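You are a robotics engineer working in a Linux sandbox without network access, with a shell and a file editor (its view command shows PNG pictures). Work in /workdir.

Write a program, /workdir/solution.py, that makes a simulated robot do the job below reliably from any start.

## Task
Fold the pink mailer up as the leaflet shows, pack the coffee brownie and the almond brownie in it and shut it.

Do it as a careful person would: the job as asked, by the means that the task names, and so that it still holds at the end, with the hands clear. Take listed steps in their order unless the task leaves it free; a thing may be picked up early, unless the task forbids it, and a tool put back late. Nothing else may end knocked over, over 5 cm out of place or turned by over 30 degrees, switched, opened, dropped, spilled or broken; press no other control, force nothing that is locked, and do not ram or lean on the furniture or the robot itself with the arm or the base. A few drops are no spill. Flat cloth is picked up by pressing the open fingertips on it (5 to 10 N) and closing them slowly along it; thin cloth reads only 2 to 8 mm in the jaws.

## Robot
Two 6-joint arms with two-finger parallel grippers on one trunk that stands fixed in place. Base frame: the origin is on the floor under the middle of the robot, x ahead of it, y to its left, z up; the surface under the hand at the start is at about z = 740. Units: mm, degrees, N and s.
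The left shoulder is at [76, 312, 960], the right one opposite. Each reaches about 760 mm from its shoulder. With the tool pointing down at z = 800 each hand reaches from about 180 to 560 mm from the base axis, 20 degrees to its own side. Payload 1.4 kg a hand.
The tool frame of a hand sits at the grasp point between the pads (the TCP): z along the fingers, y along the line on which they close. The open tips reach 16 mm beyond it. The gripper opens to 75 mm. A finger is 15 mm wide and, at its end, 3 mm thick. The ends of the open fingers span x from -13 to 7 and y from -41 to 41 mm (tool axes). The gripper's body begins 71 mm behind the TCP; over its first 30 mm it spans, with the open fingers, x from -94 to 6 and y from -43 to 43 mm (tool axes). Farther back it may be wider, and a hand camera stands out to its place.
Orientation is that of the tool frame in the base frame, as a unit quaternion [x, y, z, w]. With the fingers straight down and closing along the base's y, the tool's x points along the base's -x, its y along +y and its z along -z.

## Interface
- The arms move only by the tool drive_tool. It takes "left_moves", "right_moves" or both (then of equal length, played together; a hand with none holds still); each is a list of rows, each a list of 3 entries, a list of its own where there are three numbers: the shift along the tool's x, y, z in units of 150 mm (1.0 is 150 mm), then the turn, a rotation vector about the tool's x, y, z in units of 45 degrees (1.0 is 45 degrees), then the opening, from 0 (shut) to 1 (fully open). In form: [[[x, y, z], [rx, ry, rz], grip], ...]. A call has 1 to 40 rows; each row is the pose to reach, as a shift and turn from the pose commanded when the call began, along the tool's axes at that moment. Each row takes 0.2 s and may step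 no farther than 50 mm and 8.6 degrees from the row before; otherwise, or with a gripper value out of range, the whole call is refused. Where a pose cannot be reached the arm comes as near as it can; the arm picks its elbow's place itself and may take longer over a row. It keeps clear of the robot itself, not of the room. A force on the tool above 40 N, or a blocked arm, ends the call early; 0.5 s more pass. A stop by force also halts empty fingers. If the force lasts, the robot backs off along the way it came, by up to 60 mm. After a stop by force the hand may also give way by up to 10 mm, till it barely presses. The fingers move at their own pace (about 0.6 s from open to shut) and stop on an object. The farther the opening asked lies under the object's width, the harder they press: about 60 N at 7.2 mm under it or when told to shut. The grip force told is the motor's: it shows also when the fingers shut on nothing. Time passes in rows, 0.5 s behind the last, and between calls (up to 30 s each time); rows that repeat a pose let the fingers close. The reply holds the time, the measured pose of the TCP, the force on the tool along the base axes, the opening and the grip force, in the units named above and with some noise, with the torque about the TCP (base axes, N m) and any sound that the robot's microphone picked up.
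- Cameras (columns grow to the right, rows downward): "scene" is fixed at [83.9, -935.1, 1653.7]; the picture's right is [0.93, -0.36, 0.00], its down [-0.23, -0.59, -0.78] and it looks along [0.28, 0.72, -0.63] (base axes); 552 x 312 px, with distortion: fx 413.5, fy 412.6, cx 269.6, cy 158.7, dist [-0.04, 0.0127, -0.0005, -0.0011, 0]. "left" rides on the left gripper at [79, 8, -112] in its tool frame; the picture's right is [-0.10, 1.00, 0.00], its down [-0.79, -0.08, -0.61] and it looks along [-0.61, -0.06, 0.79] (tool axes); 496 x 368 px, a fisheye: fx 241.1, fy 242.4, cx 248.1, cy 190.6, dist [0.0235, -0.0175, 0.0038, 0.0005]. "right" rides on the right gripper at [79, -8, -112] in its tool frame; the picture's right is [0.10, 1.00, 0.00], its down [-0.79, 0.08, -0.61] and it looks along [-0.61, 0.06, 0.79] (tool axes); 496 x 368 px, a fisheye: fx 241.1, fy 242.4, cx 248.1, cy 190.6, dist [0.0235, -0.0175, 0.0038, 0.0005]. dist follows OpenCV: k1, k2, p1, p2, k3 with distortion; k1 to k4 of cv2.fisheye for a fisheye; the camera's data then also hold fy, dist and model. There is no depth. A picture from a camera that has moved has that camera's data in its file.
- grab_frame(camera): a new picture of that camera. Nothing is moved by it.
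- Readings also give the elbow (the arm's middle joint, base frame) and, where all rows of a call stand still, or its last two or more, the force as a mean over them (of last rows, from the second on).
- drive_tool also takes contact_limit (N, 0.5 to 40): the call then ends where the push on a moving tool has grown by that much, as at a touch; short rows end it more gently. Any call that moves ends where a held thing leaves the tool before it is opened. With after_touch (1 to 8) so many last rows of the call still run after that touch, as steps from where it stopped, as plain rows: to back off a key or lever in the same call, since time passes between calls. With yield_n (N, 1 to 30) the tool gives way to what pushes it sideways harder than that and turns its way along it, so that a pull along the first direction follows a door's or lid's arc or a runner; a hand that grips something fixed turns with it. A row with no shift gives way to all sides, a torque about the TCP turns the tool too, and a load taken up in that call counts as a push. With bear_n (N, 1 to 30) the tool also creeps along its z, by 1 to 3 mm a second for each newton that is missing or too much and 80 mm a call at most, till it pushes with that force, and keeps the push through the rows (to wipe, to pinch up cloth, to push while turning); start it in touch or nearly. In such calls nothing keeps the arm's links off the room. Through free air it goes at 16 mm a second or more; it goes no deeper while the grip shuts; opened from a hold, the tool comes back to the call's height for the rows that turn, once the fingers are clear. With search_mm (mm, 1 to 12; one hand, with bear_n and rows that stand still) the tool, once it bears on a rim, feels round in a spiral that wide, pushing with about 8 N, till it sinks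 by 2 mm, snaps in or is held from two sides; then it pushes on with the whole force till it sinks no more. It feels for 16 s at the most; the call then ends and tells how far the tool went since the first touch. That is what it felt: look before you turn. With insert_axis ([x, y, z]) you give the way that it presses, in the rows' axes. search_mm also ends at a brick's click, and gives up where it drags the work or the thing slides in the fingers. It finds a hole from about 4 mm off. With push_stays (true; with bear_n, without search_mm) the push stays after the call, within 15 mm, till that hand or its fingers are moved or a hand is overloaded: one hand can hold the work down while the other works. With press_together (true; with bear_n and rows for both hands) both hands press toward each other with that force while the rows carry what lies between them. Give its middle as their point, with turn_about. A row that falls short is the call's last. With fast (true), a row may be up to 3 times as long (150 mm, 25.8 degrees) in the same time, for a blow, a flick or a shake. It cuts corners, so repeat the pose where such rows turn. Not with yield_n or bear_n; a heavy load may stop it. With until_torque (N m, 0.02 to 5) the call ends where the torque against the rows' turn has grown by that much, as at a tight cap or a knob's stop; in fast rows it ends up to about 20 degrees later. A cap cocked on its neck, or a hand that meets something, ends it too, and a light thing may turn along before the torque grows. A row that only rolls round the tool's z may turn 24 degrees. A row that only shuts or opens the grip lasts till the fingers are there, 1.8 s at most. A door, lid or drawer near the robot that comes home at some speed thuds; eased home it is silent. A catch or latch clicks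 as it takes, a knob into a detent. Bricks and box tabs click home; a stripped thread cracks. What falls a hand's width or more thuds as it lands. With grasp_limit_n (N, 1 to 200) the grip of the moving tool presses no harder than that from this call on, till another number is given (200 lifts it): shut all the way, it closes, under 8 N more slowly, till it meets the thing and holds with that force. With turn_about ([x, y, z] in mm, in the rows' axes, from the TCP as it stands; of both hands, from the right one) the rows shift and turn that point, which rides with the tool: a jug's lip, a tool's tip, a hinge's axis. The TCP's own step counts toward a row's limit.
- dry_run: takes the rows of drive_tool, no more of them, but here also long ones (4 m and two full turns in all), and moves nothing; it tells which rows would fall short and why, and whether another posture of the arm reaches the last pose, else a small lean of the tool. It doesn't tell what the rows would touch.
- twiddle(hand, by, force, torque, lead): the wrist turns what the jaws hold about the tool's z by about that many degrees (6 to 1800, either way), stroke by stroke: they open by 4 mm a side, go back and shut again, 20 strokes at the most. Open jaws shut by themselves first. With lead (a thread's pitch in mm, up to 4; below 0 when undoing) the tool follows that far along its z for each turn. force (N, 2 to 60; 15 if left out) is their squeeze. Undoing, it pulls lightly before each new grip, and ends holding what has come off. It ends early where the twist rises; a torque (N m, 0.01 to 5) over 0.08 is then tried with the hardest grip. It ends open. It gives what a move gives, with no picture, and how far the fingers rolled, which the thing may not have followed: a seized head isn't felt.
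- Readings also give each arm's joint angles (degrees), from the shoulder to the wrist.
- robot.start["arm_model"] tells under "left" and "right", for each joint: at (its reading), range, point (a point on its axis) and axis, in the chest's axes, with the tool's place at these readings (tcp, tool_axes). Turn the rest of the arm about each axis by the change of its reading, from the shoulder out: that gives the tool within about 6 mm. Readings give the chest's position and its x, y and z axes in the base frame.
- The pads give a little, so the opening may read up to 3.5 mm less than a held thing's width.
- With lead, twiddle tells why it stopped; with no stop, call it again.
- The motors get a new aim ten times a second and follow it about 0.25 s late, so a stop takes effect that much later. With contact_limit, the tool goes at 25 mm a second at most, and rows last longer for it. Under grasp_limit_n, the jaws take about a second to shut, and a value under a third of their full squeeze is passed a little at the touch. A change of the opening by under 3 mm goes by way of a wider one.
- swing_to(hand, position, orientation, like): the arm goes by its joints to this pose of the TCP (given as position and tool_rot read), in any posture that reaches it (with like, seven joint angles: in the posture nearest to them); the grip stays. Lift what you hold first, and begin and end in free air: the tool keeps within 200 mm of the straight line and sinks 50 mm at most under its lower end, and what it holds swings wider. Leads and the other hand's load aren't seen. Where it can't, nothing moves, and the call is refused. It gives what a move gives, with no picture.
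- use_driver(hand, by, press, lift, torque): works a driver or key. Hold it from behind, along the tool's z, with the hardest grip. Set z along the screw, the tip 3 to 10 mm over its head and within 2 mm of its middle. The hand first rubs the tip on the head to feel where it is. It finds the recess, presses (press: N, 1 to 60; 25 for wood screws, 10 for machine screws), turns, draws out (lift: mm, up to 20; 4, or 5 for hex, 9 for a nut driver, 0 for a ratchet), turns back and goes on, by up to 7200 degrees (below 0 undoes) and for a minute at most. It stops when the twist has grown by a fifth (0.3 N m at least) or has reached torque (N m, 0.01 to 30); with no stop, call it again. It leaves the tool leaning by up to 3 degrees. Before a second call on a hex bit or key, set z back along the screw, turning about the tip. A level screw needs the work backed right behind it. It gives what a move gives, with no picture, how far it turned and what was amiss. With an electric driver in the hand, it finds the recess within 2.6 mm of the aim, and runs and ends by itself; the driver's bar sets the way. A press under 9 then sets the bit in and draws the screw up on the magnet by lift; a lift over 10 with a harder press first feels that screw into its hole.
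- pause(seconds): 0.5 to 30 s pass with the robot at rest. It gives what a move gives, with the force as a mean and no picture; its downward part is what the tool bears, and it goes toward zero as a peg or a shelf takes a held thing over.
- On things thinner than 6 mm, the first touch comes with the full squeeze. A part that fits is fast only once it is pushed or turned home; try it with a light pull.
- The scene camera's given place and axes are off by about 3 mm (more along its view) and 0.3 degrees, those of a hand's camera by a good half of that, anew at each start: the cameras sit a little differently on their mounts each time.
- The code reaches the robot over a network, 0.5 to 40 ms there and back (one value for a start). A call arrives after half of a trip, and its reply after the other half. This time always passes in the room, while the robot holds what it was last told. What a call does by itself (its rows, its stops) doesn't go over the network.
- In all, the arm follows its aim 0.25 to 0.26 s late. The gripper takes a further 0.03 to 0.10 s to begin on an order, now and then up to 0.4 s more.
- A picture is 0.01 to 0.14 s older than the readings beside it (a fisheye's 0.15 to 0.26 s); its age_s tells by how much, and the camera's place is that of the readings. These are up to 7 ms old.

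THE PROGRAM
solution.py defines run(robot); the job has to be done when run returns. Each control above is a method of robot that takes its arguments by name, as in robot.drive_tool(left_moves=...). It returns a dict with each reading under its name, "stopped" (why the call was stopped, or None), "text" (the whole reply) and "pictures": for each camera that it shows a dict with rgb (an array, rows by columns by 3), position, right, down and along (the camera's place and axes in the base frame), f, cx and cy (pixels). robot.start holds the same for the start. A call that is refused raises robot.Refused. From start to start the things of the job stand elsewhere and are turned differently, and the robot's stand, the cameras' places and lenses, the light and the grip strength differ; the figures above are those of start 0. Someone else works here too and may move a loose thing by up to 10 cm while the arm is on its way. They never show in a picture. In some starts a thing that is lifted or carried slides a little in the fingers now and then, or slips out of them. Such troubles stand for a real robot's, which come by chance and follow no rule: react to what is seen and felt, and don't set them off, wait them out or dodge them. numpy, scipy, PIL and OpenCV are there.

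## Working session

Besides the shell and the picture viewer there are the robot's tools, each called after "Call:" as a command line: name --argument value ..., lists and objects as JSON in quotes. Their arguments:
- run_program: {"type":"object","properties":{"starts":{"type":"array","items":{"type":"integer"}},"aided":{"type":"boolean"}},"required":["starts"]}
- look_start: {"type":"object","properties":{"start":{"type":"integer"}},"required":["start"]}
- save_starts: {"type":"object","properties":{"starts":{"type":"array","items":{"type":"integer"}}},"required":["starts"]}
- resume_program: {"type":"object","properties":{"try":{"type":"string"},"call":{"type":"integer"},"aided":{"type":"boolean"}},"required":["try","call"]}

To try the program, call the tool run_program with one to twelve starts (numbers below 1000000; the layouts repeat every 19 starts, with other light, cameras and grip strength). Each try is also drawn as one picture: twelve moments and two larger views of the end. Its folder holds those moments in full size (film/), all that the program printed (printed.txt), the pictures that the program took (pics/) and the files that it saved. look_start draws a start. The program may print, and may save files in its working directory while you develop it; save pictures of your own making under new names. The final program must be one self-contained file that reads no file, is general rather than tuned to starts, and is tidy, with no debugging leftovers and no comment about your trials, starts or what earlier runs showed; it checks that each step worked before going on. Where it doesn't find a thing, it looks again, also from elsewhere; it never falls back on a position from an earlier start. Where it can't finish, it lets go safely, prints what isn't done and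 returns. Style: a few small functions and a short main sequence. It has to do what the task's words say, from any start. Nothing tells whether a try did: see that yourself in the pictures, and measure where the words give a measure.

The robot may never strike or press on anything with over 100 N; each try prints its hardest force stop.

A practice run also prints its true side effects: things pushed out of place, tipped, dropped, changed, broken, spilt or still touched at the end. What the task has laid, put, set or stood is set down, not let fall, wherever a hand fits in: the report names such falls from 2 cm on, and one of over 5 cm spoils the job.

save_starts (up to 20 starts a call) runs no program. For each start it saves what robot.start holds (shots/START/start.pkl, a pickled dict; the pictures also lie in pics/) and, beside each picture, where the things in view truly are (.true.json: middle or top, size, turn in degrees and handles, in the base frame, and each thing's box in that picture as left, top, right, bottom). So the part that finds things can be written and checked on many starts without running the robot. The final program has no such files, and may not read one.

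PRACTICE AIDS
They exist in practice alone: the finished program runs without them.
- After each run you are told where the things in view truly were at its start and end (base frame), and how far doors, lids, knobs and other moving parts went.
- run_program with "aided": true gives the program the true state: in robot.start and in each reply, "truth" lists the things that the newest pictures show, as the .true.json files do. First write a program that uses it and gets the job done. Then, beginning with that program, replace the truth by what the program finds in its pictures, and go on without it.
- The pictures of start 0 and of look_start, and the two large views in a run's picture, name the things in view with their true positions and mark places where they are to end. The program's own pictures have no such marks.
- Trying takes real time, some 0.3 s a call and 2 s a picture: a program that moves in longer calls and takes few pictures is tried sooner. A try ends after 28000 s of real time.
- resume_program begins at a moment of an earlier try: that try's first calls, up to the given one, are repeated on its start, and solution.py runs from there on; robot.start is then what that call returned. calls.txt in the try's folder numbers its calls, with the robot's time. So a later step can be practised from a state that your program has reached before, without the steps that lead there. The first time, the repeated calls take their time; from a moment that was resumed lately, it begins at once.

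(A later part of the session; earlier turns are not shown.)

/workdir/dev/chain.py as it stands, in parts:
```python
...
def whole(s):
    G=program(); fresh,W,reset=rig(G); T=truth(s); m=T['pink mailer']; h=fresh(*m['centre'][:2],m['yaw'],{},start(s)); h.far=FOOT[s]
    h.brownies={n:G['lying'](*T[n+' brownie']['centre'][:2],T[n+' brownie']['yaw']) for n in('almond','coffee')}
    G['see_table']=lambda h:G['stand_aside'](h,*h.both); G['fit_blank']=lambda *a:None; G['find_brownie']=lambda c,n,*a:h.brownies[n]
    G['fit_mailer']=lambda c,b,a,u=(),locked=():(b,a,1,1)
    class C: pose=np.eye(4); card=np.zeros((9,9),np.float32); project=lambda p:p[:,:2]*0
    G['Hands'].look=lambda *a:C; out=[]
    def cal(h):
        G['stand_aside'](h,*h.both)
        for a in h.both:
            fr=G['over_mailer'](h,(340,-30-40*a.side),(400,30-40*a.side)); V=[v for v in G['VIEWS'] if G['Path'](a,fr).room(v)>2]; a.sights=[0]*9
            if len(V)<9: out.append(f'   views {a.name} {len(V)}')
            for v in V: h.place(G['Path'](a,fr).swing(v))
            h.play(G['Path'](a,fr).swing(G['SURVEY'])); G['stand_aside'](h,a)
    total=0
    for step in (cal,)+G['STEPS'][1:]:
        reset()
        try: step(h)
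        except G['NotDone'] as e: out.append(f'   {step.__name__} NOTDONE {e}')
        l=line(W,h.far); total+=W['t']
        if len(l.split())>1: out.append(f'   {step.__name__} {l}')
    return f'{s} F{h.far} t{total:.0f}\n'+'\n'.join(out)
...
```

```bash
cd /workdir/dev; cat p9_lid.py p9z_main.py; cat mk.py final.py harness.py
```

```text
# ---------------------------------------------------------------- the lid

LOWERED, PROPPED, SQUEEZED = 130, 133, 152


def slant_of(hands):
    """How far the lid has come over from lying flat on the table; 180 is shut."""
    return hands.angles["back"] + hands.angles["lid"]


def on_lid(hands, panel, slant, bend=0):
    """The pose of a wing or the tuck when the lid stands at this slant."""
    back = np.interp(slant, (85, 120), (85, 90))
    return folded(panel, {"back": back, "lid": slant - back, panel: bend})


def at_wing(hands, bend, slant, out=0):
    """The pose of the jaws astride a wing, or so far drawn back from it."""
    along = [-cos(48), -sin(48), 0]
    return on_lid(hands, ("wing", 1), slant, bend) @ pose([WING + 22, 190, 0], facing(along, -Y)) @ pose(-Z * out)


def fold_wings(hands):
    """Each hand takes a wing and turns it in; together they lower the lid till the wings are between the walls."""
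    first, bent = min(slant_of(hands), 122), {arm: np.clip(hands.angles["wing", arm.side], 22, 88) for arm in hands.both}
    hands.place(*[hands.path(arm, PAD).jaws(66).swing(at_wing(hands, bend, first + 4, 90)).to(at_wing(hands, bend, first + 2, 55), pace=15)
                  for arm, bend in bent.items()], within=2.5)
    hands.play(*[hands.path(arm, PAD).to(at_wing(hands, bend, first), pace=10).jaws(6, 3).jaws(0, 3) for arm, bend in bent.items()],
               grasp_limit_n=25)
    report(hands, f'gripped {hands.left.gap} {hands.right.gap}', 'scene')
    if min(arm.gap for arm in hands.both) < 0.6:
        raise Bumped("a wing is not between the jaws")
    paths = [hands.path(arm, PAD) for arm in hands.both]
    for bend, slant in ((40, 78), (60, 82), (78, 88), (88, 98), (93, 108), (94, 119), (93, LOWERED)):
        for path in paths:
            path.to(at_wing(hands, max(bend, bent[path.arm]), slant), push=-Z * 0.7, pace=10)
    hands.play(*[path.wait(2) for path in paths])
    hands.angles["lid"] = LOWERED - hands.angles["back"]
    report(hands, 'lowered', 'scene')


def leave_wing(hands, arm):
    hands.play(hands.path(arm, PAD).jaws(30, 3).to(at_wing(hands, 88, LOWERED), push=[0, 0, 0]).to(at_wing(hands, 84, LOWERED - 4, 75), pace=14)
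               .to(leaning([220, -75, 130], 50, -35)))
    report(hands, 'left the wing', 'scene')


def prop_lid(hands, arm):
    """Lays the closed fingers across the rim, where they stop the wing's edge and so the lid."""
    prop = leaning([86, -40, 62], 43, 0, 180)
    hands.place(hands.path(arm, TOE).jaws(0).swing(pose([70, -10, 30]) @ prop).to(pose([28, 0, 10]) @ prop, pace=14), within=2)
    hands.play(hands.path(arm, TOE).to(pose(Z * 6) @ prop, pace=6).to(prop, push=-Z * 12, pace=2).wait(1))
    report(hands, 'propped', 'scene')


def pinch_tuck(hands, path, bend, slant, push):
    """Brings the near fingertip to the outside of the tuck and the far one, once it reaches, as far down the lid."""
    reach, tilt = table(bend, (0, 46, 14), (60, 46, 8), (90, 46, 3), (130, 44, 3))
    reach -= np.interp(bend - hands.angles["tuck"], (5, 60), (7, 0))
    gap = min(75, 2 * reach * cos(bend / 2) + 3)
    near = apply(on_lid(hands, "tuck", slant, bend), [10, LID + reach, -2])
    return path.jaws(gap).to(jaws_at(near, max(tilt, slant + min(bend / 2, 65) - 180)) @ pose(-Y * gap / 2), push=push, pace=7)


def jaws_at(p, tilt):
    """A pose with the jaws closing across the lid's front edge, tilted towards the robot."""
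    return pose(p, turn(X * tilt) @ leaning(p, 12)[:3, :3])


def reach_tuck(hands, arm):
    """Sets the near fingertip of the open jaws on the tuck, which keeps the lid from rising."""
    bend = hands.angles["tuck"]
    start = pinch_tuck(hands, hands.path(arm), bend - 16, slant_of(hands) - 2, None).T
    hands.place(hands.path(arm).jaws(75).swing(pose([130, -10, 10]) @ start).to(pose([40, 0, 15]) @ start).to(start, pace=12), within=2.5)
    path = pinch_tuck(hands, hands.path(arm), bend + 5, slant_of(hands), -Z * 0.6)
    hands.play(pinch_tuck(hands, path, bend + 5, LOWERED, None).wait(1))
    report(hands, 'on tuck', 'scene')


def fold_tuck(hands, arm):
    """The near finger bends the tuck, then the jaws squeeze it against the lid and bear down, so that the wings stay in."""
    other = hands.other(arm)
    prop_lid(hands, other)
    more = np.zeros(3)
    for bend in [bend for bend in (12, 22, 36, 52, 68, 84, 100) if bend > hands.angles["tuck"]]:
        axes = on_lid(hands, "tuck", PROPPED, bend)[:3, :3]
        force = np.array([0, 0.3 + bend / 110, min(3.9, 0.8 + bend / 7)]) + more
        path = pinch_tuck(hands, hands.path(arm), bend, PROPPED, axes @ force)
        hands.play(path.wait(1))
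        more += 0.5 * (arm.felt() @ path.frame[:3, :3] @ axes - force) * [0, 1, 1]
    report(hands, f'bend 100 {more}', 'scene')
    path = hands.path(arm)
    for bend, ahead in ((112, 1.5), (124, 0.8), (136, 0.3), (144, 0), (SQUEEZED, 0)):
        pinch_tuck(hands, path, bend, PROPPED, [0, ahead, -3.2]).wait(1)
    hands.play(path.wait(1))
    report(hands, 'tuck folded', 'scene')
    hands.play(hands.path(other, TOE).to(push=[0, 0, 0]).by([35, 0, 3], pace=9).by([50, 0, 30]))
    report(hands, 'unpropped', 'scene')


def steer_tuck(hands, arm):
    """Lowers the lid till the squeezed tuck reaches behind the front wall, bearing harder while the hand stays above its aim."""
    path = hands.path(arm)
    for slant in (142, 150, 157):
        pinch_tuck(hands, path, SQUEEZED, slant, -Z * 3.2)
    for force in (3.2, 4.7, 6.2, 7.7):
        hands.play(pinch_tuck(hands, path, SQUEEZED, 164, -Z * force).wait(2))
        report(hands, f'steered {force}', 'scene')
        if arm.lag[2] > -5:
            return
        path = hands.path(arm)
    if arm.lag[2] < -16:
        raise Bumped("the lid does not go down")


def tuck_in(hands, arm):
    """Lets the tuck spring against the front wall, and presses the lid down with the far finger."""
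    path = hands.path(arm)
    for slant, gap, tilt in ((165, 38, 28), (166, 54, 6), (171, 72, -1), (177, 72, -6), (183, 72, -8)):
        far = apply(on_lid(hands, "tuck", slant), [10, LID - 43, -2])
        path.jaws(gap).to(jaws_at(far, tilt) @ pose(Y * gap / 2), push=-Z * 4.2, pace=7)
    hands.play(path.to(push=-Z * 7).wait(2))
    report(hands, 'pressed', 'scene')
    hands.play(lift_off(hands, arm, 60))
    report(hands, 'lid free', 'scene')


def raise_lid(hands, arm):
    """Gets a fingertip under a tuck that has stayed outside, and lifts the lid by it."""
    def at(v, z):
        return leaning([60, v, min(z, 166 - 0.33 * hands.angles["tuck"])], 62, -20, -90)

    hands.place(hands.path(arm).jaws(0).swing(pose([110, 0, 80]) @ at(-84, 24)).to(pose([70, -6, 6]) @ at(-84, 24), pace=15), within=3)
    path = hands.path(arm).to(at(-84, 24), pace=10)
    for v, z in ((-82, 60), (-70, 90), (-52, 118), (-34, 140), (-20, 154)):
        path.to(at(v, z), pace=8)
    hands.play(path.wait(2))
    report(hands, 'lid raised', 'scene')
    hands.play(hands.path(arm).to(at(-34, 134), pace=8).by([100, -10, 0], pace=15))


def press_lid(hands, arm):
    hands.place(hands.path(arm).jaws(0).swing(leaning([60, -15, 200], 12)).to(leaning([10, -15, 150], 12)), within=3)
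    hands.play(hands.path(arm).to(leaning([10, -35, 66], 12), push=-Z * 7, pace=6).wait(3))
    hands.play(lift_off(hands, arm, 100))


# ---------------------------------------------------------------- the job

WORK = 435
SIDE_WALL = ("outer", "rim", "inner")


def bend(hands, step, arm, expected, least):
    """Repeats a step till it has run smoothly and the panels that it bends are seen to stand at about this angle at least."""
    for attempt in range(5):
        bring(hands)
        smooth = True
        try:
            step(hands, arm)
        except Bumped:
            smooth = attempt > 1
            withdraw(hands, arm)
        locate(hands, expected)
        if smooth and min(hands.angles[name] for name, angle in expected.items() if angle > least) > least * (1 - 0.07 * attempt):
            return
    raise NotDone(f"step {step.__name__} did not bend the card far enough")


def clear_table(hands):
    for name in hands.brownies:
        clear_away(hands, name)
    locate(hands)


def back_station(hands, room):
    """The back wall is worked where that much room is left before the leaflet; turned a little where it is far off."""
    x = min(hands.far - room, 400)
    return x, -90 - np.clip((x - 385) / 4, 0, 10)


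def begin_back(hands):
    hands.station = back_station(hands, 312) if hands.far > 630 else (hands.far - 290, -55)
    bring(hands)
    if min(len(arm.sights) for arm in hands.both) < 7:
        calibrate(hands)
        locate(hands)
    bend(hands, loosen_back, hands.right, {"back": 20}, 11)
    hands.station = back_station(hands, 312)
    bend(hands, start_back, hands.right, {"back": 45, "lid": -5}, 30)


def raise_back(hands):
    if hands.box[0, 3] < 375:
        hands.station = back_station(hands, 228)
    bend(hands, finish_back, hands.right, {"back": 73}, 56)
    hands.station = WORK, -90


def raise_front(hands):
    for arm in hands.both:
        bend(hands, loosen_side, arm, {("inner", arm.side): 16}, 10)
    bend(hands, loosen_front, hands.right, {"front": 16}, 9)
    bend(hands, push_front, hands.right, {"front": 74}, 58)


def turn_ears(hands):
    for arm in hands.both:
        bend(hands, fold_ears, arm, {("front ear", arm.side): 85, ("back ear", arm.side): 85}, 60)


def close_side(hands, arm):
    """Rolls a side up and presses it home, while the other hand holds the far ears or the far side."""
    other, second = hands.other(arm), bool(hands.locked)
    if second:
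        take_side(hands, other, 13)
        glance(hands, arm)
    else:
        square_walls(hands, arm)
    hands.angles.update(front=88, back=88)
    lean_lid(hands, arm)
    if hands.angles["outer", arm.side] < 20:
        fold_ear(hands, arm, "back")
    if not roll_side(hands, arm):
        lean_lid(hands, arm)
        if not roll_side(hands, arm):
            raise Bumped("the side caught on its way up")
    lock_side(hands, arm, None if second else other)
    let_go(hands, arm, *[other] * second)


def raise_side(hands, arm):
    names = [(name, arm.side) for name in SIDE_WALL]
    for _ in range(4):
        hands.heard, walls = "", {name: hands.angles[name] for name in ENDS}
        carry_back(hands) if hands.locked else bring(hands)
        try:
            close_side(hands, arm)
        except Bumped:
            withdraw(hands, arm)
        if "click" in hands.heard:
            names += [("front ear", arm.side), ("back ear", arm.side)]
            hands.angles.update(dict.fromkeys(names, 90))
            hands.locked.update(names, ["front"])
            return locate(hands)
        locate(hands, {**walls, **{name: max(hands.angles[name], 1) for name in names}})
    raise NotDone(f"the {arm.name} side wall did not click home")


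def raise_sides(hands):
    raise_side(hands, hands.right)
    hands.station = WORK + 5, -91
    raise_side(hands, hands.left)
    hands.station = WORK + 23, -91


def pack_both(hands):
    carry_back(hands)
    pack(hands, "almond", 31, -14)
    pack(hands, "coffee", -19, 3)


def close_lid(hands, arm):
    """Does what is left to do of wings, tuck and lid."""
    if slant_of(hands) > 158 and hands.angles["tuck"] > 75:
        return press_lid(hands, arm)
    if slant_of(hands) > 124:
        raise_lid(hands, arm)
        locate(hands, {"lid": 36, "tuck": 50})
    if slant_of(hands) < 108 or min(hands.angles["wing", side] for side in (1, -1)) < 70:
        fold_wings(hands)
        leave_wing(hands, arm)
        reach_tuck(hands, arm)
        leave_wing(hands, hands.other(arm))
    else:
        reach_tuck(hands, arm)
    fold_tuck(hands, arm)
    steer_tuck(hands, arm)
    tuck_in(hands, arm)


def shut_lid(hands):
    locate(hands)
    carry_back(hands)
    for _ in range(4):
        try:
            close_lid(hands, hands.right)
        except Bumped:
            withdraw(hands)
        hands.angles["back"] = 87
        locate(hands, {"lid": 90, "tuck": 88, ("wing", 1): 89, ("wing", -1): 89})
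        if slant_of(hands) > 170 and hands.angles["tuck"] > 70:
            return
    raise NotDone("the lid is not shut with its tuck inside")


STEPS = (calibrate, clear_table, begin_back, raise_back, raise_front, turn_ears, raise_sides, pack_both, shut_lid)


def run(robot):
    hands = Hands(robot)
    try:
        for step in STEPS:
            step(hands)
    except Exception as trouble:
        print(f"Not done, from {step.__name__} on: {trouble}")
        with suppress(robot.Refused):
            withdraw(hands)
#!/usr/bin/env python3
"""mk.py experiment [run:checkpoint ...]: builds solution.py for a development run"""
import sys,glob,base64,pickle
src=''.join(open(f).read() for f in sorted(glob.glob('/workdir/dev/p[0-9]*_*.py')))+open('/workdir/dev/harness.py').read()+open(f'/workdir/dev/{sys.argv[1]}.py').read()
R=[]
for a in sys.argv[2:]:
    run,tag=a.split(':'); f=sorted(glob.glob(f'/workdir/runs/{run}*'))[0]+f'/ck_{tag}.pkl'; b=open(f,'rb').read()
    R.append(base64.b64encode(b).decode()); print('resume',f.split('/')[-2],'call',pickle.loads(b)['n'])
src=src.replace('RESUME = []','RESUME = %r'%R)
compile(src,'solution.py','exec'); open('/workdir/solution.py','w').write(src)
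#!/usr/bin/env python3
"""builds the finished solution.py: the pieces without the lines that only log"""
import glob,re,sys
src=''.join(open(f).read() for f in sorted(glob.glob('/workdir/dev/p[0-9]*_*.py')))
src='\n'.join(l for l in src.split('\n') if not re.match(r'\s*(report|note)\(',l)).rstrip()+'\n'
src=re.sub(r'\n+(# -{20,} )',r'\n\n\n\1',src)
assert not re.search(r'report|note\(|truth',src); compile(src,'solution.py','exec')
open(sys.argv[1] if sys.argv[1:] else '/workdir/solution.py','w').write(src); print(len(src.split('\n')),'lines')
# ---- development harness
import pickle, time, base64, sys, os, traceback
np.set_printoptions(precision=1, suppress=True, linewidth=200)
LOGF = None
PICS = False       # report() takes a scene picture
SUPERVISE = False  # a wrong measure is replaced by the truth
def log(*a):
    global LOGF
    if LOGF is None: LOGF = open('log.txt', 'w')
    print(*a, file=LOGF, flush=True)
NOTES = []
def note(*a): NOTES.append(' '.join(map(str, a)))
def notes(): s = '; '.join(NOTES); NOTES.clear(); return s
class Spy:
    def __init__(s, robot, n=0):
        s.robot, s.start, s.Refused, s.n, s.truth, s.shots, s.hands, s.t, s.fits, s.when = robot, robot.start, robot.Refused, n, {}, [], None, 0, [], {}
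        s.note(robot.start)
    def note(s, r, picture=True):
        if picture:
            s.fresh = {t['name'].replace('pink mailer ', ''): t for t in r.get('truth') or []}
            s.truth.update(s.fresh); s.when.update(dict.fromkeys(s.fresh, s.n))
        s.t = r.get('t', s.t)
    def __getattr__(s, name):
        def call(**k):
            r = getattr(s.robot, name)(**k); s.n += 1; s.note(r, name == 'grab_frame')
            if r.get('stopped'): log(f'  #{s.n} STOPPED', r['stopped'][:110], '@', where())
            extra = [l for l in r['text'].split('\n') if l and not l.startswith(('left_', 'right_', 'chest', 't:', 'left joints', 'right joints', 'taken', 'stops so far', 'stopped in'))]
            if extra and name != 'dry_run': log(f'  #{s.n} t={s.t}', extra, '@', where())
            if name == 'grab_frame':
                p = r['pictures'][k['camera']]; arm = getattr(s.hands, k['camera'], None)
                s.shots.append(dict(n=s.n, cam=k['camera'], pic=p, truth=dict(s.fresh), tools={a.name: (a.place, a.gap) for a in s.hands.both}, box=s.hands.box, at=where()))
            return r
        return call
    def dump(s): pickle.dump(s.shots, open('shots.pkl', 'wb')); pickle.dump(s.fits, open('fits.pkl', 'wb'))
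def where():
    f, out = sys._getframe(2), []
    while f and f.f_code.co_name not in ('experiment', 'run'):
        if f.f_code.co_name not in ('send', 'play', 'place', 'look', '<lambda>', 'report', 'call', 'spied'): out.append(f'{f.f_code.co_name}:{f.f_lineno - f.f_code.co_firstlineno}')
        f = f.f_back
    return '<'.join(out[:3])
plain_look = Hands.look
def spied_look(self, arm=None):
    camera = plain_look(self, arm); self.robot.shots[-1]['pose'] = camera.pose; camera.n = self.robot.n
    return camera
spied_look.__code__ = spied_look.__code__.replace(co_name='look')
Hands.look = spied_look
LONG = {'front': 'front wall', 'back': 'back wall', 'lid': 'lid', 'tuck': 'tuck flap', **{(k, s): w + ' ' + n for s, w in ((1, 'right'), (-1, 'left')) for k, n in {'front ear': 'front ear', 'back ear': 'back ear', 'wing': 'lid wing', 'outer': 'outer wall', 'rim': 'wall top', 'inner': 'inner wall'}.items()}}
SHORT = {n: {'front': 'F', 'back': 'B', 'lid': 'Lid', 'tuck': 'Tk'}.get(n) or 'LR'[n[1] > 0] + {'front ear': 'fe', 'back ear': 'be', 'wing': 'w', 'outer': 'o', 'rim': 'r', 'inner': 'i'}[n[0]] for n in LONG}
def angles(spy):
    m = spy.fresh.get('pink mailer')
    now = {SHORT[n]: round(spy.fresh[l]['now']) for n, l in LONG.items() if 'now' in spy.fresh.get(l, {})}
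    if m: now['box'] = '%d,%d,%d,%d' % (*m['centre'][:2], m['yaw'], m['tilt'])
    for b in ('almond', 'coffee'):
        t = spy.fresh.get(b + ' brownie')
        if t: now[b[:3]] = '%d,%d,%d,%d' % (*np.round(np.array(t['centre']) / 2) * 2, t['yaw'])
    old = vars(spy).setdefault('told', {}); new = {k: v for k, v in now.items() if (v != old.get(k) if isinstance(v, str) else abs(v - old.get(k, 0)) > 1)}; old.update(new)
    return ' '.join(f'{k}={v}' for k, v in new.items())
def report(hands, tag, cam=None):
    spy = hands.robot
    if cam and PICS: hands.look()
    B = inv(hands.box)
    log(f'#{spy.n} {tag}:', angles(spy) if cam else '', *[f'| {a.name[0]} tip{ints(apply(B @ a.place, a.point))} off{ints(B[:3, :3] @ (apply(a.place, a.point) - apply(a.aim, a.point)))} F{ints(B[:3, :3] @ a.felt())} g{a.gap:.0f}' for a in hands.both if a.place[2, 3] < 930 and moved(a)])
def moved(a):
    old = getattr(a, 'reported', None); now = np.r_[a.place[:3, 3], a.gap, a.push]
    if old is None or abs(now - old).max() > 1.5: a.reported = now; return True
def ints(v): return '(' + ','.join(str(int(round(x))) for x in v) + ')'
def true_state(spy, since):
    T = {k: v for k, v in spy.truth.items() if spy.when[k] >= since}; Q, A = [], []
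    for n, p, a in [('front wall', -1j * END, -1), ('back wall', 1j * END, 1), ('right outer wall', SIDE, -1j), ('left outer wall', -SIDE, 1j)]:
        if n in T: Q.append((complex(*T[n]['pivot'][:2]), p)); A.append(complex(*T[n]['axis'][:2]) / a)
    if 'pink mailer' in T: Q.append((complex(*T['pink mailer']['centre'][:2]), 0)); A.append(np.exp(1j * np.radians(T['pink mailer']['yaw'])))
    if not Q: return None, {}
    r = np.mean(A); r /= abs(r); c = np.mean([q - r * p for q, p in Q])
    return lying(c.real, c.imag, np.degrees(np.angle(r))), {n: T[l]['now'] for n, l in LONG.items() if l in T}
plain_fit = fit_mailer
def fit_mailer(cameras, box, angles_, unsure=(), locked=()):
    t0 = time.process_time(); out = plain_fit(cameras, box, angles_, unsure, locked); spy = SPY; t0 = time.process_time() - t0
    B, A = true_state(spy, cameras[0].n)
    if B is not None and not cameras[0].fisheye: spy.hands.seen_off = out[0] @ inv(B)
    off = getattr(spy.hands, 'off', np.eye(4))
    spy.fits.append(dict(ns=[c.n for c in cameras], box=box, angles=dict(angles_), unsure=list(unsure), locked=set(locked), out=(out[0], dict(out[1]), *out[2:]), true=(B, A), off=off))
    if B is not None and cameras[0].fisheye: B = off @ B
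    if NOTES: log('   .', notes())
    if B is None:
        log(f'#{spy.n} fit {out[2]:.2f} at {ints([*out[0][:2, 3], heading(out[0][:, 0])])}', ' '.join(f'{SHORT[n]}={a:.0f}' for n, a in out[1].items() if n in SHORT and a)); return out
    d = apart(np.eye(4), inv(B) @ out[0])
    log(f'#{spy.n} fit {out[2]:.2f} {t0:.1f}s true{ints([*B[:2, 3], heading(B[:, 0])])} err({d[0]:.1f},{d[1]:.1f},{d[5]:.1f})', ' '.join(f'{SHORT[n]}={a:.0f}' + (f'[{out[1][n]:.0f}]' if abs(out[1][n] - a) > 3 else '') for n, a in A.items() if abs(a) > 3 or abs(out[1][n]) > 3))
    if SUPERVISE and cameras[0].fisheye and (np.hypot(*d[:2]) > 5 or abs(d[5]) > 2.5 or out[2] < 0.7 or any(abs(out[1][n] - A[n]) > 12 for n in A if n in unsure)):
        log('   SUPERVISED'); return B, {**out[1], **{n: a for n, a in A.items() if abs(a) > 3}}, 1, 1e9
    return out
plain_blank = fit_blank
def fit_blank(*a):
    SPY.hands.off = getattr(SPY.hands, 'seen_off', np.eye(4)); return plain_blank(*a)
plain_brownie = find_brownie
def find_brownie(camera, name, *a, **k):
    out = plain_brownie(camera, name, *a, **k); t = SPY.fresh.get(name + ' brownie')
    if t or out is not None:
        true = t and np.r_[apply(getattr(SPY.hands, 'off', np.eye(4)), t['centre'])[:2], t['yaw']]; got = None if out is None else np.r_[out[:2, 3], heading(out[:, 0])]
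        log(f'#{SPY.n} {name} true {ints([*t["centre"], t["yaw"], t["tilt"]]) if t else None}', 'not found' if out is None else f'err {np.r_[(got - true)[:2], (got[2] - true[2] + 90) % 180 - 90]}' if t else f'got {got}', notes())
    return out
def checkpoint(hands, tag):
    spy = hands.robot
    state = {k: v for k, v in vars(hands).items() if k not in ('robot', 'left', 'right', 'both', 'reply', 'play', 'give_up')}
    pickle.dump(dict(n=spy.n, t=spy.t, tag=tag, state=state, arms=[vars(a) for a in hands.both]), open(f'ck_{tag}.pkl', 'wb')); log(f'== checkpoint {tag} call {spy.n} t={spy.t}')
RESUME = []
def begin(robot):
    global SPY
    cks = [pickle.loads(base64.b64decode(r)) for r in RESUME]
    ck = min(cks, key=lambda c: abs(c['t'] - robot.start['t']) / 20 + sum(np.linalg.norm(a['reading'][:3, 3] - robot.start[a['name'] + '_position']) for a in c['arms'])) if cks and robot.start['t'] > 1 else None
    SPY = spy = Spy(robot, ck['n'] if ck else 0)
    if not ck:
        hands = Hands(spy)
    else:
        hands = Hands.__new__(Hands); hands.robot = spy; vars(hands).update(ck['state'])
        hands.both = hands.left, hands.right = Arm.__new__(Arm), Arm.__new__(Arm)
        for a, v in zip(hands.both, ck['arms']): vars(a).update(v)
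    spy.hands = hands; spy.tag = ck and ck['tag']
    return hands
def steps(hands, last=None):
    names = [s.__name__ for s in STEPS]
    for step in STEPS[names.index(hands.robot.tag) if hands.robot.tag else 0:]:
        checkpoint(hands, step.__name__); step(hands)
        if step.__name__ == last: break
    checkpoint(hands, 'end')
def run(robot):
    t0 = time.time(); hands = begin(robot)
    try: experiment(hands)
    except Exception as e:
        log('FAILED', repr(e), '@', '<'.join(f'{f.name}:{f.lineno}' for f in traceback.extract_tb(e.__traceback__)[:1:-1])); print(repr(e)[:200])
    hands.robot.dump(); log('wall', round(time.time() - t0), 'sim', hands.robot.t)
def traced(hands, n, cam='scene', least=12):
    """long paths are played n rows at a time, with a report after each part"""
    def play(*paths, **o):
        count = max(len(p.rows) for p in paths)
        if count < least or not any(r[2].any() and r[2][2] > -12 for p in paths for r in p.rows): return Hands.play(hands, *paths, **o)
        rows = [p.wait(count - len(p.rows)).rows for p in paths]
        for i in range(0, count, n):
            for p, r in zip(paths, rows): p.rows = r[i:i + n]
            Hands.play(hands, *paths, **o); report(hands, f'row {i + n}', cam)
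    if n: hands.play = play
    else: vars(hands).pop('play', None)
```

```bash
cd /workdir/dev; sed -i "s|G\['Hands'\].look=lambda \*a:C; out=\[\]|G['Hands'].look=lambda *a:C; G['shows_packed']=lambda *a:True; out=[]|" chain.py; timeout 200 python3 chain.py 0 3 | tail -40; cat all.py; python3 mk.py all; tail -12 ../solution.py
```

```text
0 F698 t728

3 F654 t732
   clear_table t48 limit=-7@set_down:3.10/13
def experiment(hands):
    steps(hands)
    """long paths are played n rows at a time, with a report after each part"""
    def play(*paths, **o):
        count = max(len(p.rows) for p in paths)
        if count < least or not any(r[2].any() and r[2][2] > -12 for p in paths for r in p.rows): return Hands.play(hands, *paths, **o)
        rows = [p.wait(count - len(p.rows)).rows for p in paths]
        for i in range(0, count, n):
            for p, r in zip(paths, rows): p.rows = r[i:i + n]
            Hands.play(hands, *paths, **o); report(hands, f'row {i + n}', cam)
    if n: hands.play = play
    else: vars(hands).pop('play', None)
def experiment(hands):
    steps(hands)
```

Call:
run_program --starts '[38,39,40,41,42,43,44,45,46,47,48,49]'

```text
start 38: the program ran to its end; ended at 1093 s after 498 calls; force stops 0; side effects: none; picture: runs/054_start38/film.png
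truly, at the start (base frame, mm): pink mailer middle [400.0, 2.0, 741.0], turned -54.0 degrees; coffee brownie middle [579.0, 377.0, 750.0], turned 87.0 degrees; pink mailer inside top [404.0, 4.0, 743.0], turned -54.0 degrees; almond brownie middle [368.0, -315.0, 750.0], turned -88.0 degrees; pink mailer front wall middle [325.0, -53.0, 741.0], turned to 0.0 degrees (shut 90.0, open 0.0); pink mailer left front ear middle [254.0, 47.0, 741.0], turned to -0.0 degrees (shut 90.0, open 0.0); pink mailer right front ear middle [398.0, -151.0, 741.0], turned to -0.0 degrees (shut 90.0, open 0.0); pink mailer left outer wall middle [324.0, 107.0, 741.0], turned to 0.0 degrees (shut 90.0, open 0.0); pink mailer right outer wall middle [476.0, -104.0, 741.0], turned to 0.0 degrees (shut 90.0, open 0.0); pink mailer left wall top middle [304.0, 135.0, 741.0], turned to 0.0 degrees (shut 90.0, open 0.0); pink mailer right wall top middle [497.0, -132.0, 741.0], turned to 0.0 degrees (shut 90.0, open 0.0); pink mailer left inner wall middle [284.0, 163.0, 741.0], turned to 0.0 degrees (shut 90.0, open 0.0); pink mailer back wall middle [476.0, 56.0, 741.0], turned to -0.0 degrees (shut 90.0, open 0.0); pink mailer right inner wall middle [517.0, -160.0, 741.0], turned to 0.0 degrees (shut 90.0, open 0.0); pink mailer left back ear middle [403.0, 155.0, 741.0], turned to 0.0 degrees (shut 90.0, open 0.0); pink mailer right back ear middle [546.0, -44.0, 741.0], turned to 0.0 degrees (shut 90.0, open 0.0)
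truly, at the end (base frame, mm): pink mailer middle [439.0, -25.0, 741.0], turned -92.0 degrees; coffee brownie middle [378.0, 431.0, 750.0], turned -180.0 degrees; pink mailer inside top [443.0, -25.0, 743.0], turned -92.0 degrees; almond brownie middle [336.0, -413.0, 760.0], turned 41.0 degrees; pink mailer tuck flap middle [524.0, -28.0, 951.0], turned to -0.0 degrees (shut 90.0, open 0.0); pink mailer lid middle [513.0, -27.0, 864.0], turned to -1.1 degrees (shut 90.0, open 0.0); pink mailer right lid wing middle [509.0, -138.0, 865.0], turned to 1.0 degrees (shut 90.0, open 0.0); pink mailer right wall top middle [435.0, -120.0, 805.0], turned to 83.7 degrees (shut 90.0, open 0.0); pink mailer front wall middle [374.0, -22.0, 773.0], turned to 84.3 degrees (shut 90.0, open 0.0); pink mailer right front ear middle [398.0, -118.0, 774.0], turned to 89.5 degrees (shut 90.0, open 0.0); pink mailer right inner wall middle [435.0, -116.0, 774.0], turned to 95.6 degrees (shut 90.0, open 0.0); pink mailer right outer wall middle [435.0, -123.0, 773.0], turned to 89.5 degrees (shut 90.0, open 0.0); pink mailer left lid wing middle [518.0, 83.0, 865.0], turned to 0.0 degrees (shut 90.0, open 0.0); pink mailer left wall top middle [442.0, 71.0, 805.0], turned to 86.5 degrees (shut 90.0, open 0.0); pink mailer right back ear middle [472.0, -121.0, 774.0], turned to 89.5 degrees (shut 90.0, open 0.0); pink mailer back wall middle [503.0, -27.0, 773.0], turned to 84.3 degrees (shut 90.0, open 0.0)
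truly, parts that move: pink mailer front wall turns from 90 (shut) to 0 (open) degrees: 0 at the start, 0 to 140.8 on the way, 84.3 at the end; pink mailer left front ear turns from 90 (shut) to 0 (open) degrees: -0 at the start, -11.9 to 171.8 on the way, 89.5 at the end; pink mailer right front ear turns from 90 (shut) to 0 (open) degrees: -0 at the start, -11.9 to 168.2 on the way, 89.5 at the end; pink mailer left outer wall turns from 90 (shut) to 0 (open) degrees: 0 at the start, -0.1 to 91.4 on the way, 89.5 at the end; pink mailer right outer wall turns from 90 (shut) to 0 (open) degrees: 0 at the start, -0.1 to 90.4 on the way, 89.5 at the end; pink mailer left wall top turns from 90 (shut) to 0 (open) degrees: 0 at the start, -1.4 to 87.3 on the way, 86.5 at the end; pink mailer right wall top turns from 90 (shut) to 0 (open) degrees: 0 at the start, -1.7 to 83.7 on the way, 83.7 at the end; pink mailer left inner wall turns from 90 (shut) to 0 (open) degrees: 0 at the start, 0 to 109.8 on the way, 92.9 at the end
NotDone('the almond brownie is not in the box')

start 39: the program ran to its end; ended at 403 s after 225 calls; force stops 0; side effects: none; picture: runs/054_start39/film.png
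truly, at the start (base frame, mm): pink mailer middle [492.0, 25.0, 741.0], turned 150.0 degrees; coffee brownie middle [476.0, 356.0, 750.0], turned -124.0 degrees; pink mailer inside top [490.0, 22.0, 743.0], turned 150.0 degrees; almond brownie middle [454.0, -319.0, 750.0], turned -42.0 degrees; pink mailer right lid wing middle [304.0, -80.0, 741.0], turned to 0.0 degrees (shut 90.0, open 0.0); pink mailer lid middle [400.0, -134.0, 741.0], turned to -0.0 degrees (shut 90.0, open 0.0); pink mailer right back ear middle [340.0, 7.0, 741.0], turned to 0.0 degrees (shut 90.0, open 0.0); pink mailer tuck flap middle [356.0, -211.0, 741.0], turned to -0.0 degrees (shut 90.0, open 0.0); pink mailer back wall middle [445.0, -55.0, 741.0], turned to -0.0 degrees (shut 90.0, open 0.0); pink mailer right outer wall middle [379.0, 90.0, 741.0], turned to 0.0 degrees (shut 90.0, open 0.0); pink mailer left lid wing middle [495.0, -190.0, 741.0], turned to 0.0 degrees (shut 90.0, open 0.0); pink mailer right wall top middle [349.0, 108.0, 741.0], turned to 0.0 degrees (shut 90.0, open 0.0); pink mailer right inner wall middle [319.0, 125.0, 741.0], turned to 0.0 degrees (shut 90.0, open 0.0); pink mailer left back ear middle [552.0, -115.0, 741.0], turned to 0.0 degrees (shut 90.0, open 0.0); pink mailer right front ear middle [432.0, 166.0, 741.0], turned to -0.0 degrees (shut 90.0, open 0.0); pink mailer left outer wall middle [605.0, -39.0, 741.0], turned to 0.0 degrees (shut 90.0, open 0.0)
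truly, at the end (base frame, mm): pink mailer middle [406.0, 0.0, 742.0], turned -100.0 degrees; coffee brownie middle [384.0, 439.0, 750.0], turned 180.0 degrees; pink mailer inside top [410.0, -1.0, 743.0], turned -100.0 degrees; almond brownie middle [375.0, -447.0, 750.0], turned 1.0 degrees; pink mailer right wall top middle [376.0, -162.0, 742.0], turned to 0.1 degrees (shut 90.0, open 0.0); pink mailer right outer wall middle [383.0, -128.0, 741.0], turned to -0.0 degrees (shut 90.0, open 0.0); pink mailer right inner wall middle [370.0, -196.0, 742.0], turned to 0.0 degrees (shut 90.0, open 0.0); pink mailer left wall top middle [436.0, 162.0, 742.0], turned to 0.1 degrees (shut 90.0, open 0.0); pink mailer left front ear middle [338.0, 137.0, 742.0], turned to 0.1 degrees (shut 90.0, open 0.0); pink mailer left outer wall middle [429.0, 128.0, 741.0], turned to -0.0 degrees (shut 90.0, open 0.0); pink mailer left inner wall middle [442.0, 196.0, 742.0], turned to 0.0 degrees (shut 90.0, open 0.0); pink mailer right back ear middle [474.0, -137.0, 742.0], turned to 0.0 degrees (shut 90.0, open 0.0); pink mailer right front ear middle [294.0, -104.0, 742.0], turned to 0.2 degrees (shut 90.0, open 0.0); pink mailer left back ear middle [518.0, 103.0, 742.0], turned to 0.1 degrees (shut 90.0, open 0.0); pink mailer front wall middle [315.0, 16.0, 742.0], turned to 0.1 degrees (shut 90.0, open 0.0); pink mailer back wall middle [498.0, -17.0, 741.0], turned to -0.0 degrees (shut 90.0, open 0.0)
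truly, parts that move: pink mailer right lid wing turns from 90 (shut) to 0 (open) degrees: 0 at the start, 0 to 0.3 on the way, 0.3 at the end; pink mailer lid turns from 90 (shut) to 0 (open) degrees: -0 at the start, -0 to 0.1 on the way, 0 at the end; pink mailer right back ear turns from 90 (shut) to 0 (open) degrees: 0 at the start, 0 to 0.2 on the way, 0 at the end; pink mailer tuck flap turns from 90 (shut) to 0 (open) degrees: -0 at the start, -0 to -0 on the way, -0 at the end; pink mailer back wall turns from 90 (shut) to 0 (open) degrees: -0 at the start, -0.1 to -0 on the way, -0 at the end; pink mailer right outer wall turns from 90 (shut) to 0 (open) degrees: 0 at the start, 0 to 0 on the way, -0 at the end; pink mailer left lid wing turns from 90 (shut) to 0 (open) degrees: 0 at the start, 0 to 0.5 on the way, 0.5 at the end; pink mailer right wall top turns from 90 (shut) to 0 (open) degrees: 0 at the start, 0 to 0.1 on the way, 0.1 at the end
NotDone('the mailer could not be slid into place')

start 40: the program ran to its end; ended at 1125 s after 503 calls; force stops 0; side effects: none; picture: runs/054_start40/film.png
truly, at the start (base frame, mm): pink mailer middle [471.0, 151.0, 741.0], turned -177.0 degrees; coffee brownie middle [480.0, 472.0, 750.0], turned -114.0 degrees; pink mailer inside top [471.0, 147.0, 743.0], turned -177.0 degrees; almond brownie middle [557.0, -247.0, 750.0], turned -86.0 degrees; pink mailer right inner wall middle [272.0, 140.0, 741.0], turned to 0.0 degrees (shut 90.0, open 0.0); pink mailer right wall top middle [306.0, 142.0, 741.0], turned to 0.0 degrees (shut 90.0, open 0.0); pink mailer right outer wall middle [341.0, 144.0, 741.0], turned to 0.0 degrees (shut 90.0, open 0.0); pink mailer right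 front ear middle [343.0, 236.0, 741.0], turned to -0.0 degrees (shut 90.0, open 0.0); pink mailer right back ear middle [353.0, 53.0, 741.0], turned to 0.0 degrees (shut 90.0, open 0.0); pink mailer front wall middle [466.0, 244.0, 741.0], turned to 0.0 degrees (shut 90.0, open 0.0); pink mailer back wall middle [476.0, 58.0, 741.0], turned to -0.0 degrees (shut 90.0, open 0.0); pink mailer right lid wing middle [370.0, -40.0, 741.0], turned to 0.0 degrees (shut 90.0, open 0.0); pink mailer tuck flap middle [485.0, -121.0, 741.0], turned to -0.0 degrees (shut 90.0, open 0.0); pink mailer lid middle [481.0, -33.0, 741.0], turned to -0.0 degrees (shut 90.0, open 0.0); pink mailer left front ear middle [588.0, 249.0, 741.0], turned to -0.0 degrees (shut 90.0, open 0.0); pink mailer left outer wall middle [600.0, 158.0, 741.0], turned to 0.0 degrees (shut 90.0, open 0.0)
truly, at the end (base frame, mm): pink mailer left wall top middle [450.0, 103.0, 805.0], turned to 89.0 degrees (shut 90.0, open 0.0); pink mailer right wall top middle [447.0, -87.0, 805.0], turned to 84.8 degrees (shut 90.0, open 0.0); pink mailer left front ear middle [413.0, 104.0, 774.0], turned to 89.5 degrees (shut 90.0, open 0.0); pink mailer left lid wing middle [450.0, 95.0, 780.0], turned to 89.0 degrees (shut 90.0, open 0.0); pink mailer left outer wall middle [450.0, 106.0, 773.0], turned to 89.6 degrees (shut 90.0, open 0.0); pink mailer right lid wing middle [447.0, -80.0, 780.0], turned to 88.9 degrees (shut 90.0, open 0.0); pink mailer left inner wall middle [450.0, 99.0, 774.0], turned to 90.4 degrees (shut 90.0, open 0.0); pink mailer right outer wall middle [447.0, -91.0, 773.0], turned to 89.6 degrees (shut 90.0, open 0.0); pink mailer right inner wall middle [447.0, -84.0, 774.0], turned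 to 94.6 degrees (shut 90.0, open 0.0); pink mailer lid middle [449.0, 8.0, 803.0], turned to 90.2 degrees (shut 90.0, open 0.0); pink mailer tuck flap middle [390.0, 9.0, 773.0], turned to 91.5 degrees (shut 90.0, open 0.0); pink mailer front wall middle [384.0, 9.0, 773.0], turned to 84.6 degrees (shut 90.0, open 0.0); pink mailer back wall middle [509.0, 7.0, 773.0], turned to 91.2 degrees (shut 90.0, open 0.0); leaflet middle [806.0, 135.0, 873.0], turned -92.0 degrees
truly, parts that move: pink mailer right inner wall turns from 90 (shut) to 0 (open) degrees: 0 at the start, 0 to 139.1 on the way, 94.6 at the end; pink mailer right wall top turns from 90 (shut) to 0 (open) degrees: 0 at the start, -1.6 to 88.2 on the way, 84.8 at the end; pink mailer right outer wall turns from 90 (shut) to 0 (open) degrees: 0 at the start, -0.1 to 90.6 on the way, 89.6 at the end; pink mailer right front ear turns from 90 (shut) to 0 (open) degrees: -0 at the start, -15.4 to 172 on the way, 89.5 at the end; pink mailer right back ear turns from 90 (shut) to 0 (open) degrees: 0 at the start, -1.8 to 172 on the way, 89.6 at the end; pink mailer front wall turns from 90 (shut) to 0 (open) degrees: 0 at the start, 0 to 142.4 on the way, 84.6 at the end; pink mailer back wall turns from 90 (shut) to 0 (open) degrees: -0 at the start, -0 to 136 on the way, 91.2 at the end; pink mailer right lid wing turns from 90 (shut) to 0 (open) degrees: 0 at the start, -4 to 93.6 on the way, 88.9 at the end

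start 41: the program ran to its end; ended at 1092 s after 491 calls; force stops 0; side effects: none; picture: runs/054_start41/film.png
truly, at the start (base frame, mm): pink mailer middle [332.0, 41.0, 741.0], turned -109.0 degrees; coffee brownie middle [382.0, 381.0, 750.0], turned -10.0 degrees; pink mailer inside top [336.0, 40.0, 743.0], turned -109.0 degrees; almond brownie middle [248.0, -312.0, 750.0], turned -37.0 degrees; pink mailer left outer wall middle [374.0, 164.0, 741.0], turned to 0.0 degrees (shut 90.0, open 0.0); pink mailer left wall top middle [386.0, 197.0, 741.0], turned to 0.0 degrees (shut 90.0, open 0.0); pink mailer left front ear middle [285.0, 187.0, 741.0], turned to -0.0 degrees (shut 90.0, open 0.0); pink mailer left inner wall middle [397.0, 230.0, 741.0], turned to 0.0 degrees (shut 90.0, open 0.0); pink mailer left back ear middle [459.0, 127.0, 741.0], turned to 0.0 degrees (shut 90.0, open 0.0); pink mailer front wall middle [245.0, 71.0, 741.0], turned to 0.0 degrees (shut 90.0, open 0.0); pink mailer back wall middle [420.0, 11.0, 741.0], turned to -0.0 degrees (shut 90.0, open 0.0); pink mailer right outer wall middle [290.0, -82.0, 741.0], turned to 0.0 degrees (shut 90.0, open 0.0); pink mailer right wall top middle [279.0, -115.0, 741.0], turned to 0.0 degrees (shut 90.0, open 0.0); pink mailer right front ear middle [206.0, -45.0, 741.0], turned to -0.0 degrees (shut 90.0, open 0.0); pink mailer right inner wall middle [268.0, -147.0, 741.0], turned to 0.0 degrees (shut 90.0, open 0.0); pink mailer left lid wing middle [544.0, 86.0, 741.0], turned to 0.0 degrees (shut 90.0, open 0.0)
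truly, at the end (base frame, mm): pink mailer left wall top middle [444.0, 80.0, 805.0], turned to 90.4 degrees (shut 90.0, open 0.0); pink mailer right wall top middle [429.0, -110.0, 805.0], turned to 81.4 degrees (shut 90.0, open 0.0); pink mailer left front ear middle [407.0, 83.0, 774.0], turned to 89.5 degrees (shut 90.0, open 0.0); pink mailer left lid wing middle [447.0, 72.0, 779.0], turned to 89.0 degrees (shut 90.0, open 0.0); pink mailer left outer wall middle [444.0, 83.0, 773.0], turned to 89.5 degrees (shut 90.0, open 0.0); pink mailer left inner wall middle [444.0, 76.0, 773.0], turned to 88.9 degrees (shut 90.0, open 0.0); pink mailer right lid wing middle [433.0, -102.0, 779.0], turned to 89.0 degrees (shut 90.0, open 0.0); pink mailer right outer wall middle [429.0, -113.0, 773.0], turned to 89.6 degrees (shut 90.0, open 0.0); pink mailer right inner wall middle [429.0, -106.0, 775.0], turned to 97.9 degrees (shut 90.0, open 0.0); pink mailer right front ear middle [392.0, -107.0, 774.0], turned to 89.5 degrees (shut 90.0, open 0.0); pink mailer lid middle [440.0, -15.0, 802.0], turned to 93.5 degrees (shut 90.0, open 0.0); pink mailer tuck flap middle [382.0, -11.0, 772.0], turned to 91.0 degrees (shut 90.0, open 0.0); pink mailer front wall middle [372.0, -10.0, 773.0], turned to 84.6 degrees (shut 90.0, open 0.0); pink mailer back wall middle [499.0, -20.0, 773.0], turned to 88.4 degrees (shut 90.0, open 0.0); leaflet middle [751.0, -6.0, 873.0], turned -92.0 degrees
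truly, parts that move: pink mailer left outer wall turns from 90 (shut) to 0 (open) degrees: 0 at the start, -0.1 to 90.5 on the way, 89.5 at the end; pink mailer left wall top turns from 90 (shut) to 0 (open) degrees: 0 at the start, -1.8 to 90.9 on the way, 90.4 at the end; pink mailer left front ear turns from 90 (shut) to 0 (open) degrees: -0 at the start, -12.1 to 165.7 on the way, 89.5 at the end; pink mailer left inner wall turns from 90 (shut) to 0 (open) degrees: 0 at the start, 0 to 110.2 on the way, 88.9 at the end; pink mailer left back ear turns from 90 (shut) to 0 (open) degrees: 0 at the start, -1.3 to 164.8 on the way, 89.5 at the end; pink mailer front wall turns from 90 (shut) to 0 (open) degrees: 0 at the start, 0 to 140.9 on the way, 84.6 at the end; pink mailer back wall turns from 90 (shut) to 0 (open) degrees: -0 at the start, -0 to 136.1 on the way, 88.4 at the end; pink mailer right outer wall turns from 90 (shut) to 0 (open) degrees: 0 at the start, -0.1 to 90.5 on the way, 89.6 at the end

start 42: the program ran to its end; ended at 1127 s after 509 calls; force stops 0; side effects: none; picture: runs/054_start42/film.png
truly, at the start (base frame, mm): pink mailer middle [408.0, -47.0, 741.0], turned -69.0 degrees; coffee brownie middle [520.0, 332.0, 750.0], turned -178.0 degrees; pink mailer inside top [412.0, -46.0, 743.0], turned -69.0 degrees; almond brownie middle [397.0, -311.0, 750.0], turned -173.0 degrees; pink mailer right front ear middle [366.0, -194.0, 741.0], turned to -0.0 degrees (shut 90.0, open 0.0); pink mailer front wall middle [321.0, -80.0, 741.0], turned to 0.0 degrees (shut 90.0, open 0.0); pink mailer right outer wall middle [454.0, -169.0, 741.0], turned to 0.0 degrees (shut 90.0, open 0.0); pink mailer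 right wall top middle [467.0, -201.0, 741.0], turned to 0.0 degrees (shut 90.0, open 0.0); pink mailer left wall top middle [349.0, 107.0, 741.0], turned to 0.0 degrees (shut 90.0, open 0.0); pink mailer left inner wall middle [337.0, 139.0, 741.0], turned to 0.0 degrees (shut 90.0, open 0.0); pink mailer left outer wall middle [361.0, 74.0, 741.0], turned to 0.0 degrees (shut 90.0, open 0.0); pink mailer left front ear middle [278.0, 35.0, 741.0], turned to -0.0 degrees (shut 90.0, open 0.0); pink mailer right inner wall middle [479.0, -233.0, 741.0], turned to 0.0 degrees (shut 90.0, open 0.0); pink mailer right back ear middle [537.0, -129.0, 741.0], turned to 0.0 degrees (shut 90.0, open 0.0); pink mailer left back ear middle [450.0, 100.0, 741.0], turned to 0.0 degrees (shut 90.0, open 0.0); pink mailer back wall middle [495.0, -14.0, 741.0], turned to -0.0 degrees (shut 90.0, open 0.0)
truly, at the end (base frame, mm): pink mailer left wall top middle [453.0, 89.0, 805.0], turned to 89.8 degrees (shut 90.0, open 0.0); pink mailer right wall top middle [447.0, -102.0, 805.0], turned to 87.5 degrees (shut 90.0, open 0.0); pink mailer left front ear middle [417.0, 90.0, 774.0], turned to 89.5 degrees (shut 90.0, open 0.0); pink mailer left lid wing middle [453.0, 81.0, 779.0], turned to 89.0 degrees (shut 90.0, open 0.0); pink mailer left outer wall middle [454.0, 92.0, 773.0], turned to 89.6 degrees (shut 90.0, open 0.0); pink mailer left inner wall middle [453.0, 85.0, 774.0], turned to 89.6 degrees (shut 90.0, open 0.0); pink mailer right lid wing middle [447.0, -94.0, 779.0], turned to 89.0 degrees (shut 90.0, open 0.0); pink mailer right front ear middle [410.0, -100.0, 774.0], turned to 89.5 degrees (shut 90.0, open 0.0); pink mailer right outer wall middle [447.0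, -105.0, 773.0], turned to 89.6 degrees (shut 90.0, open 0.0); pink mailer right inner wall middle [447.0, -98.0, 774.0], turned to 91.9 degrees (shut 90.0, open 0.0); pink mailer lid middle [451.0, -6.0, 803.0], turned to 90.5 degrees (shut 90.0, open 0.0); pink mailer tuck flap middle [393.0, -4.0, 773.0], turned to 91.5 degrees (shut 90.0, open 0.0); pink mailer front wall middle [386.0, -4.0, 773.0], turned to 84.6 degrees (shut 90.0, open 0.0); pink mailer back wall middle [511.0, -9.0, 773.0], turned to 91.0 degrees (shut 90.0, open 0.0); leaflet middle [816.0, -17.0, 873.0], turned -91.0 degrees
truly, parts that move: pink mailer right front ear turns from 90 (shut) to 0 (open) degrees: -0 at the start, -8.9 to 171.9 on the way, 89.5 at the end; pink mailer front wall turns from 90 (shut) to 0 (open) degrees: 0 at the start, 0 to 139.3 on the way, 84.6 at the end; pink mailer right outer wall turns from 90 (shut) to 0 (open) degrees: 0 at the start, -0.1 to 90.4 on the way, 89.6 at the end; pink mailer right wall top turns from 90 (shut) to 0 (open) degrees: 0 at the start, -1.7 to 88.1 on the way, 87.5 at the end; pink mailer left wall top turns from 90 (shut) to 0 (open) degrees: 0 at the start, -1.6 to 90.5 on the way, 89.8 at the end; pink mailer left inner wall turns from 90 (shut) to 0 (open) degrees: 0 at the start, 0 to 114.3 on the way, 89.6 at the end; pink mailer left outer wall turns from 90 (shut) to 0 (open) degrees: 0 at the start, -0.1 to 90.6 on the way, 89.6 at the end; pink mailer left front ear turns from 90 (shut) to 0 (open) degrees: -0 at the start, -8.9 to 165.6 on the way, 89.5 at the end

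start 43: the program ran to its end; ended at 1357 s after 645 calls; force stops 0; side effects: none; picture: runs/054_start43/film.png
truly, at the start (base frame, mm): pink mailer middle [449.0, 18.0, 741.0], turned 162.0 degrees; coffee brownie middle [590.0, 251.0, 750.0], turned -153.0 degrees; pink mailer inside top [448.0, 15.0, 743.0], turned 162.0 degrees; almond brownie middle [445.0, -410.0, 750.0], turned 100.0 degrees; pink mailer lid middle [391.0, -157.0, 741.0], turned to -0.0 degrees (shut 90.0, open 0.0); pink mailer tuck flap middle [364.0, -240.0, 741.0], turned to -0.0 degrees (shut 90.0, open 0.0); pink mailer right lid wing middle [286.0, -123.0, 741.0], turned to 0.0 degrees (shut 90.0, open 0.0); pink mailer left lid wing middle [496.0, -192.0, 741.0], turned to 0.0 degrees (shut 90.0, open 0.0); pink mailer back wall middle [420.0, -70.0, 741.0], turned to -0.0 degrees (shut 90.0, open 0.0); pink mailer right back ear middle [304.0, -30.0, 741.0], turned to 0.0 degrees (shut 90.0, open 0.0); pink mailer left back ear middle [537.0, -107.0, 741.0], turned to 0.0 degrees (shut 90.0, open 0.0); pink mailer right outer wall middle [326.0, 59.0, 741.0], turned to -0.0 degrees (shut 90.0, open 0.0); pink mailer left outer wall middle [573.0, -23.0, 741.0], turned to 0.0 degrees (shut 90.0, open 0.0); pink mailer right wall top middle [293.0, 70.0, 741.0], turned to 0.0 degrees (shut 90.0, open 0.0); pink mailer left wall top middle [606.0, -34.0, 741.0], turned to 0.0 degrees (shut 90.0, open 0.0); pink mailer right inner wall middle [260.0, 81.0, 741.0], turned to -0.0 degrees (shut 90.0, open 0.0)
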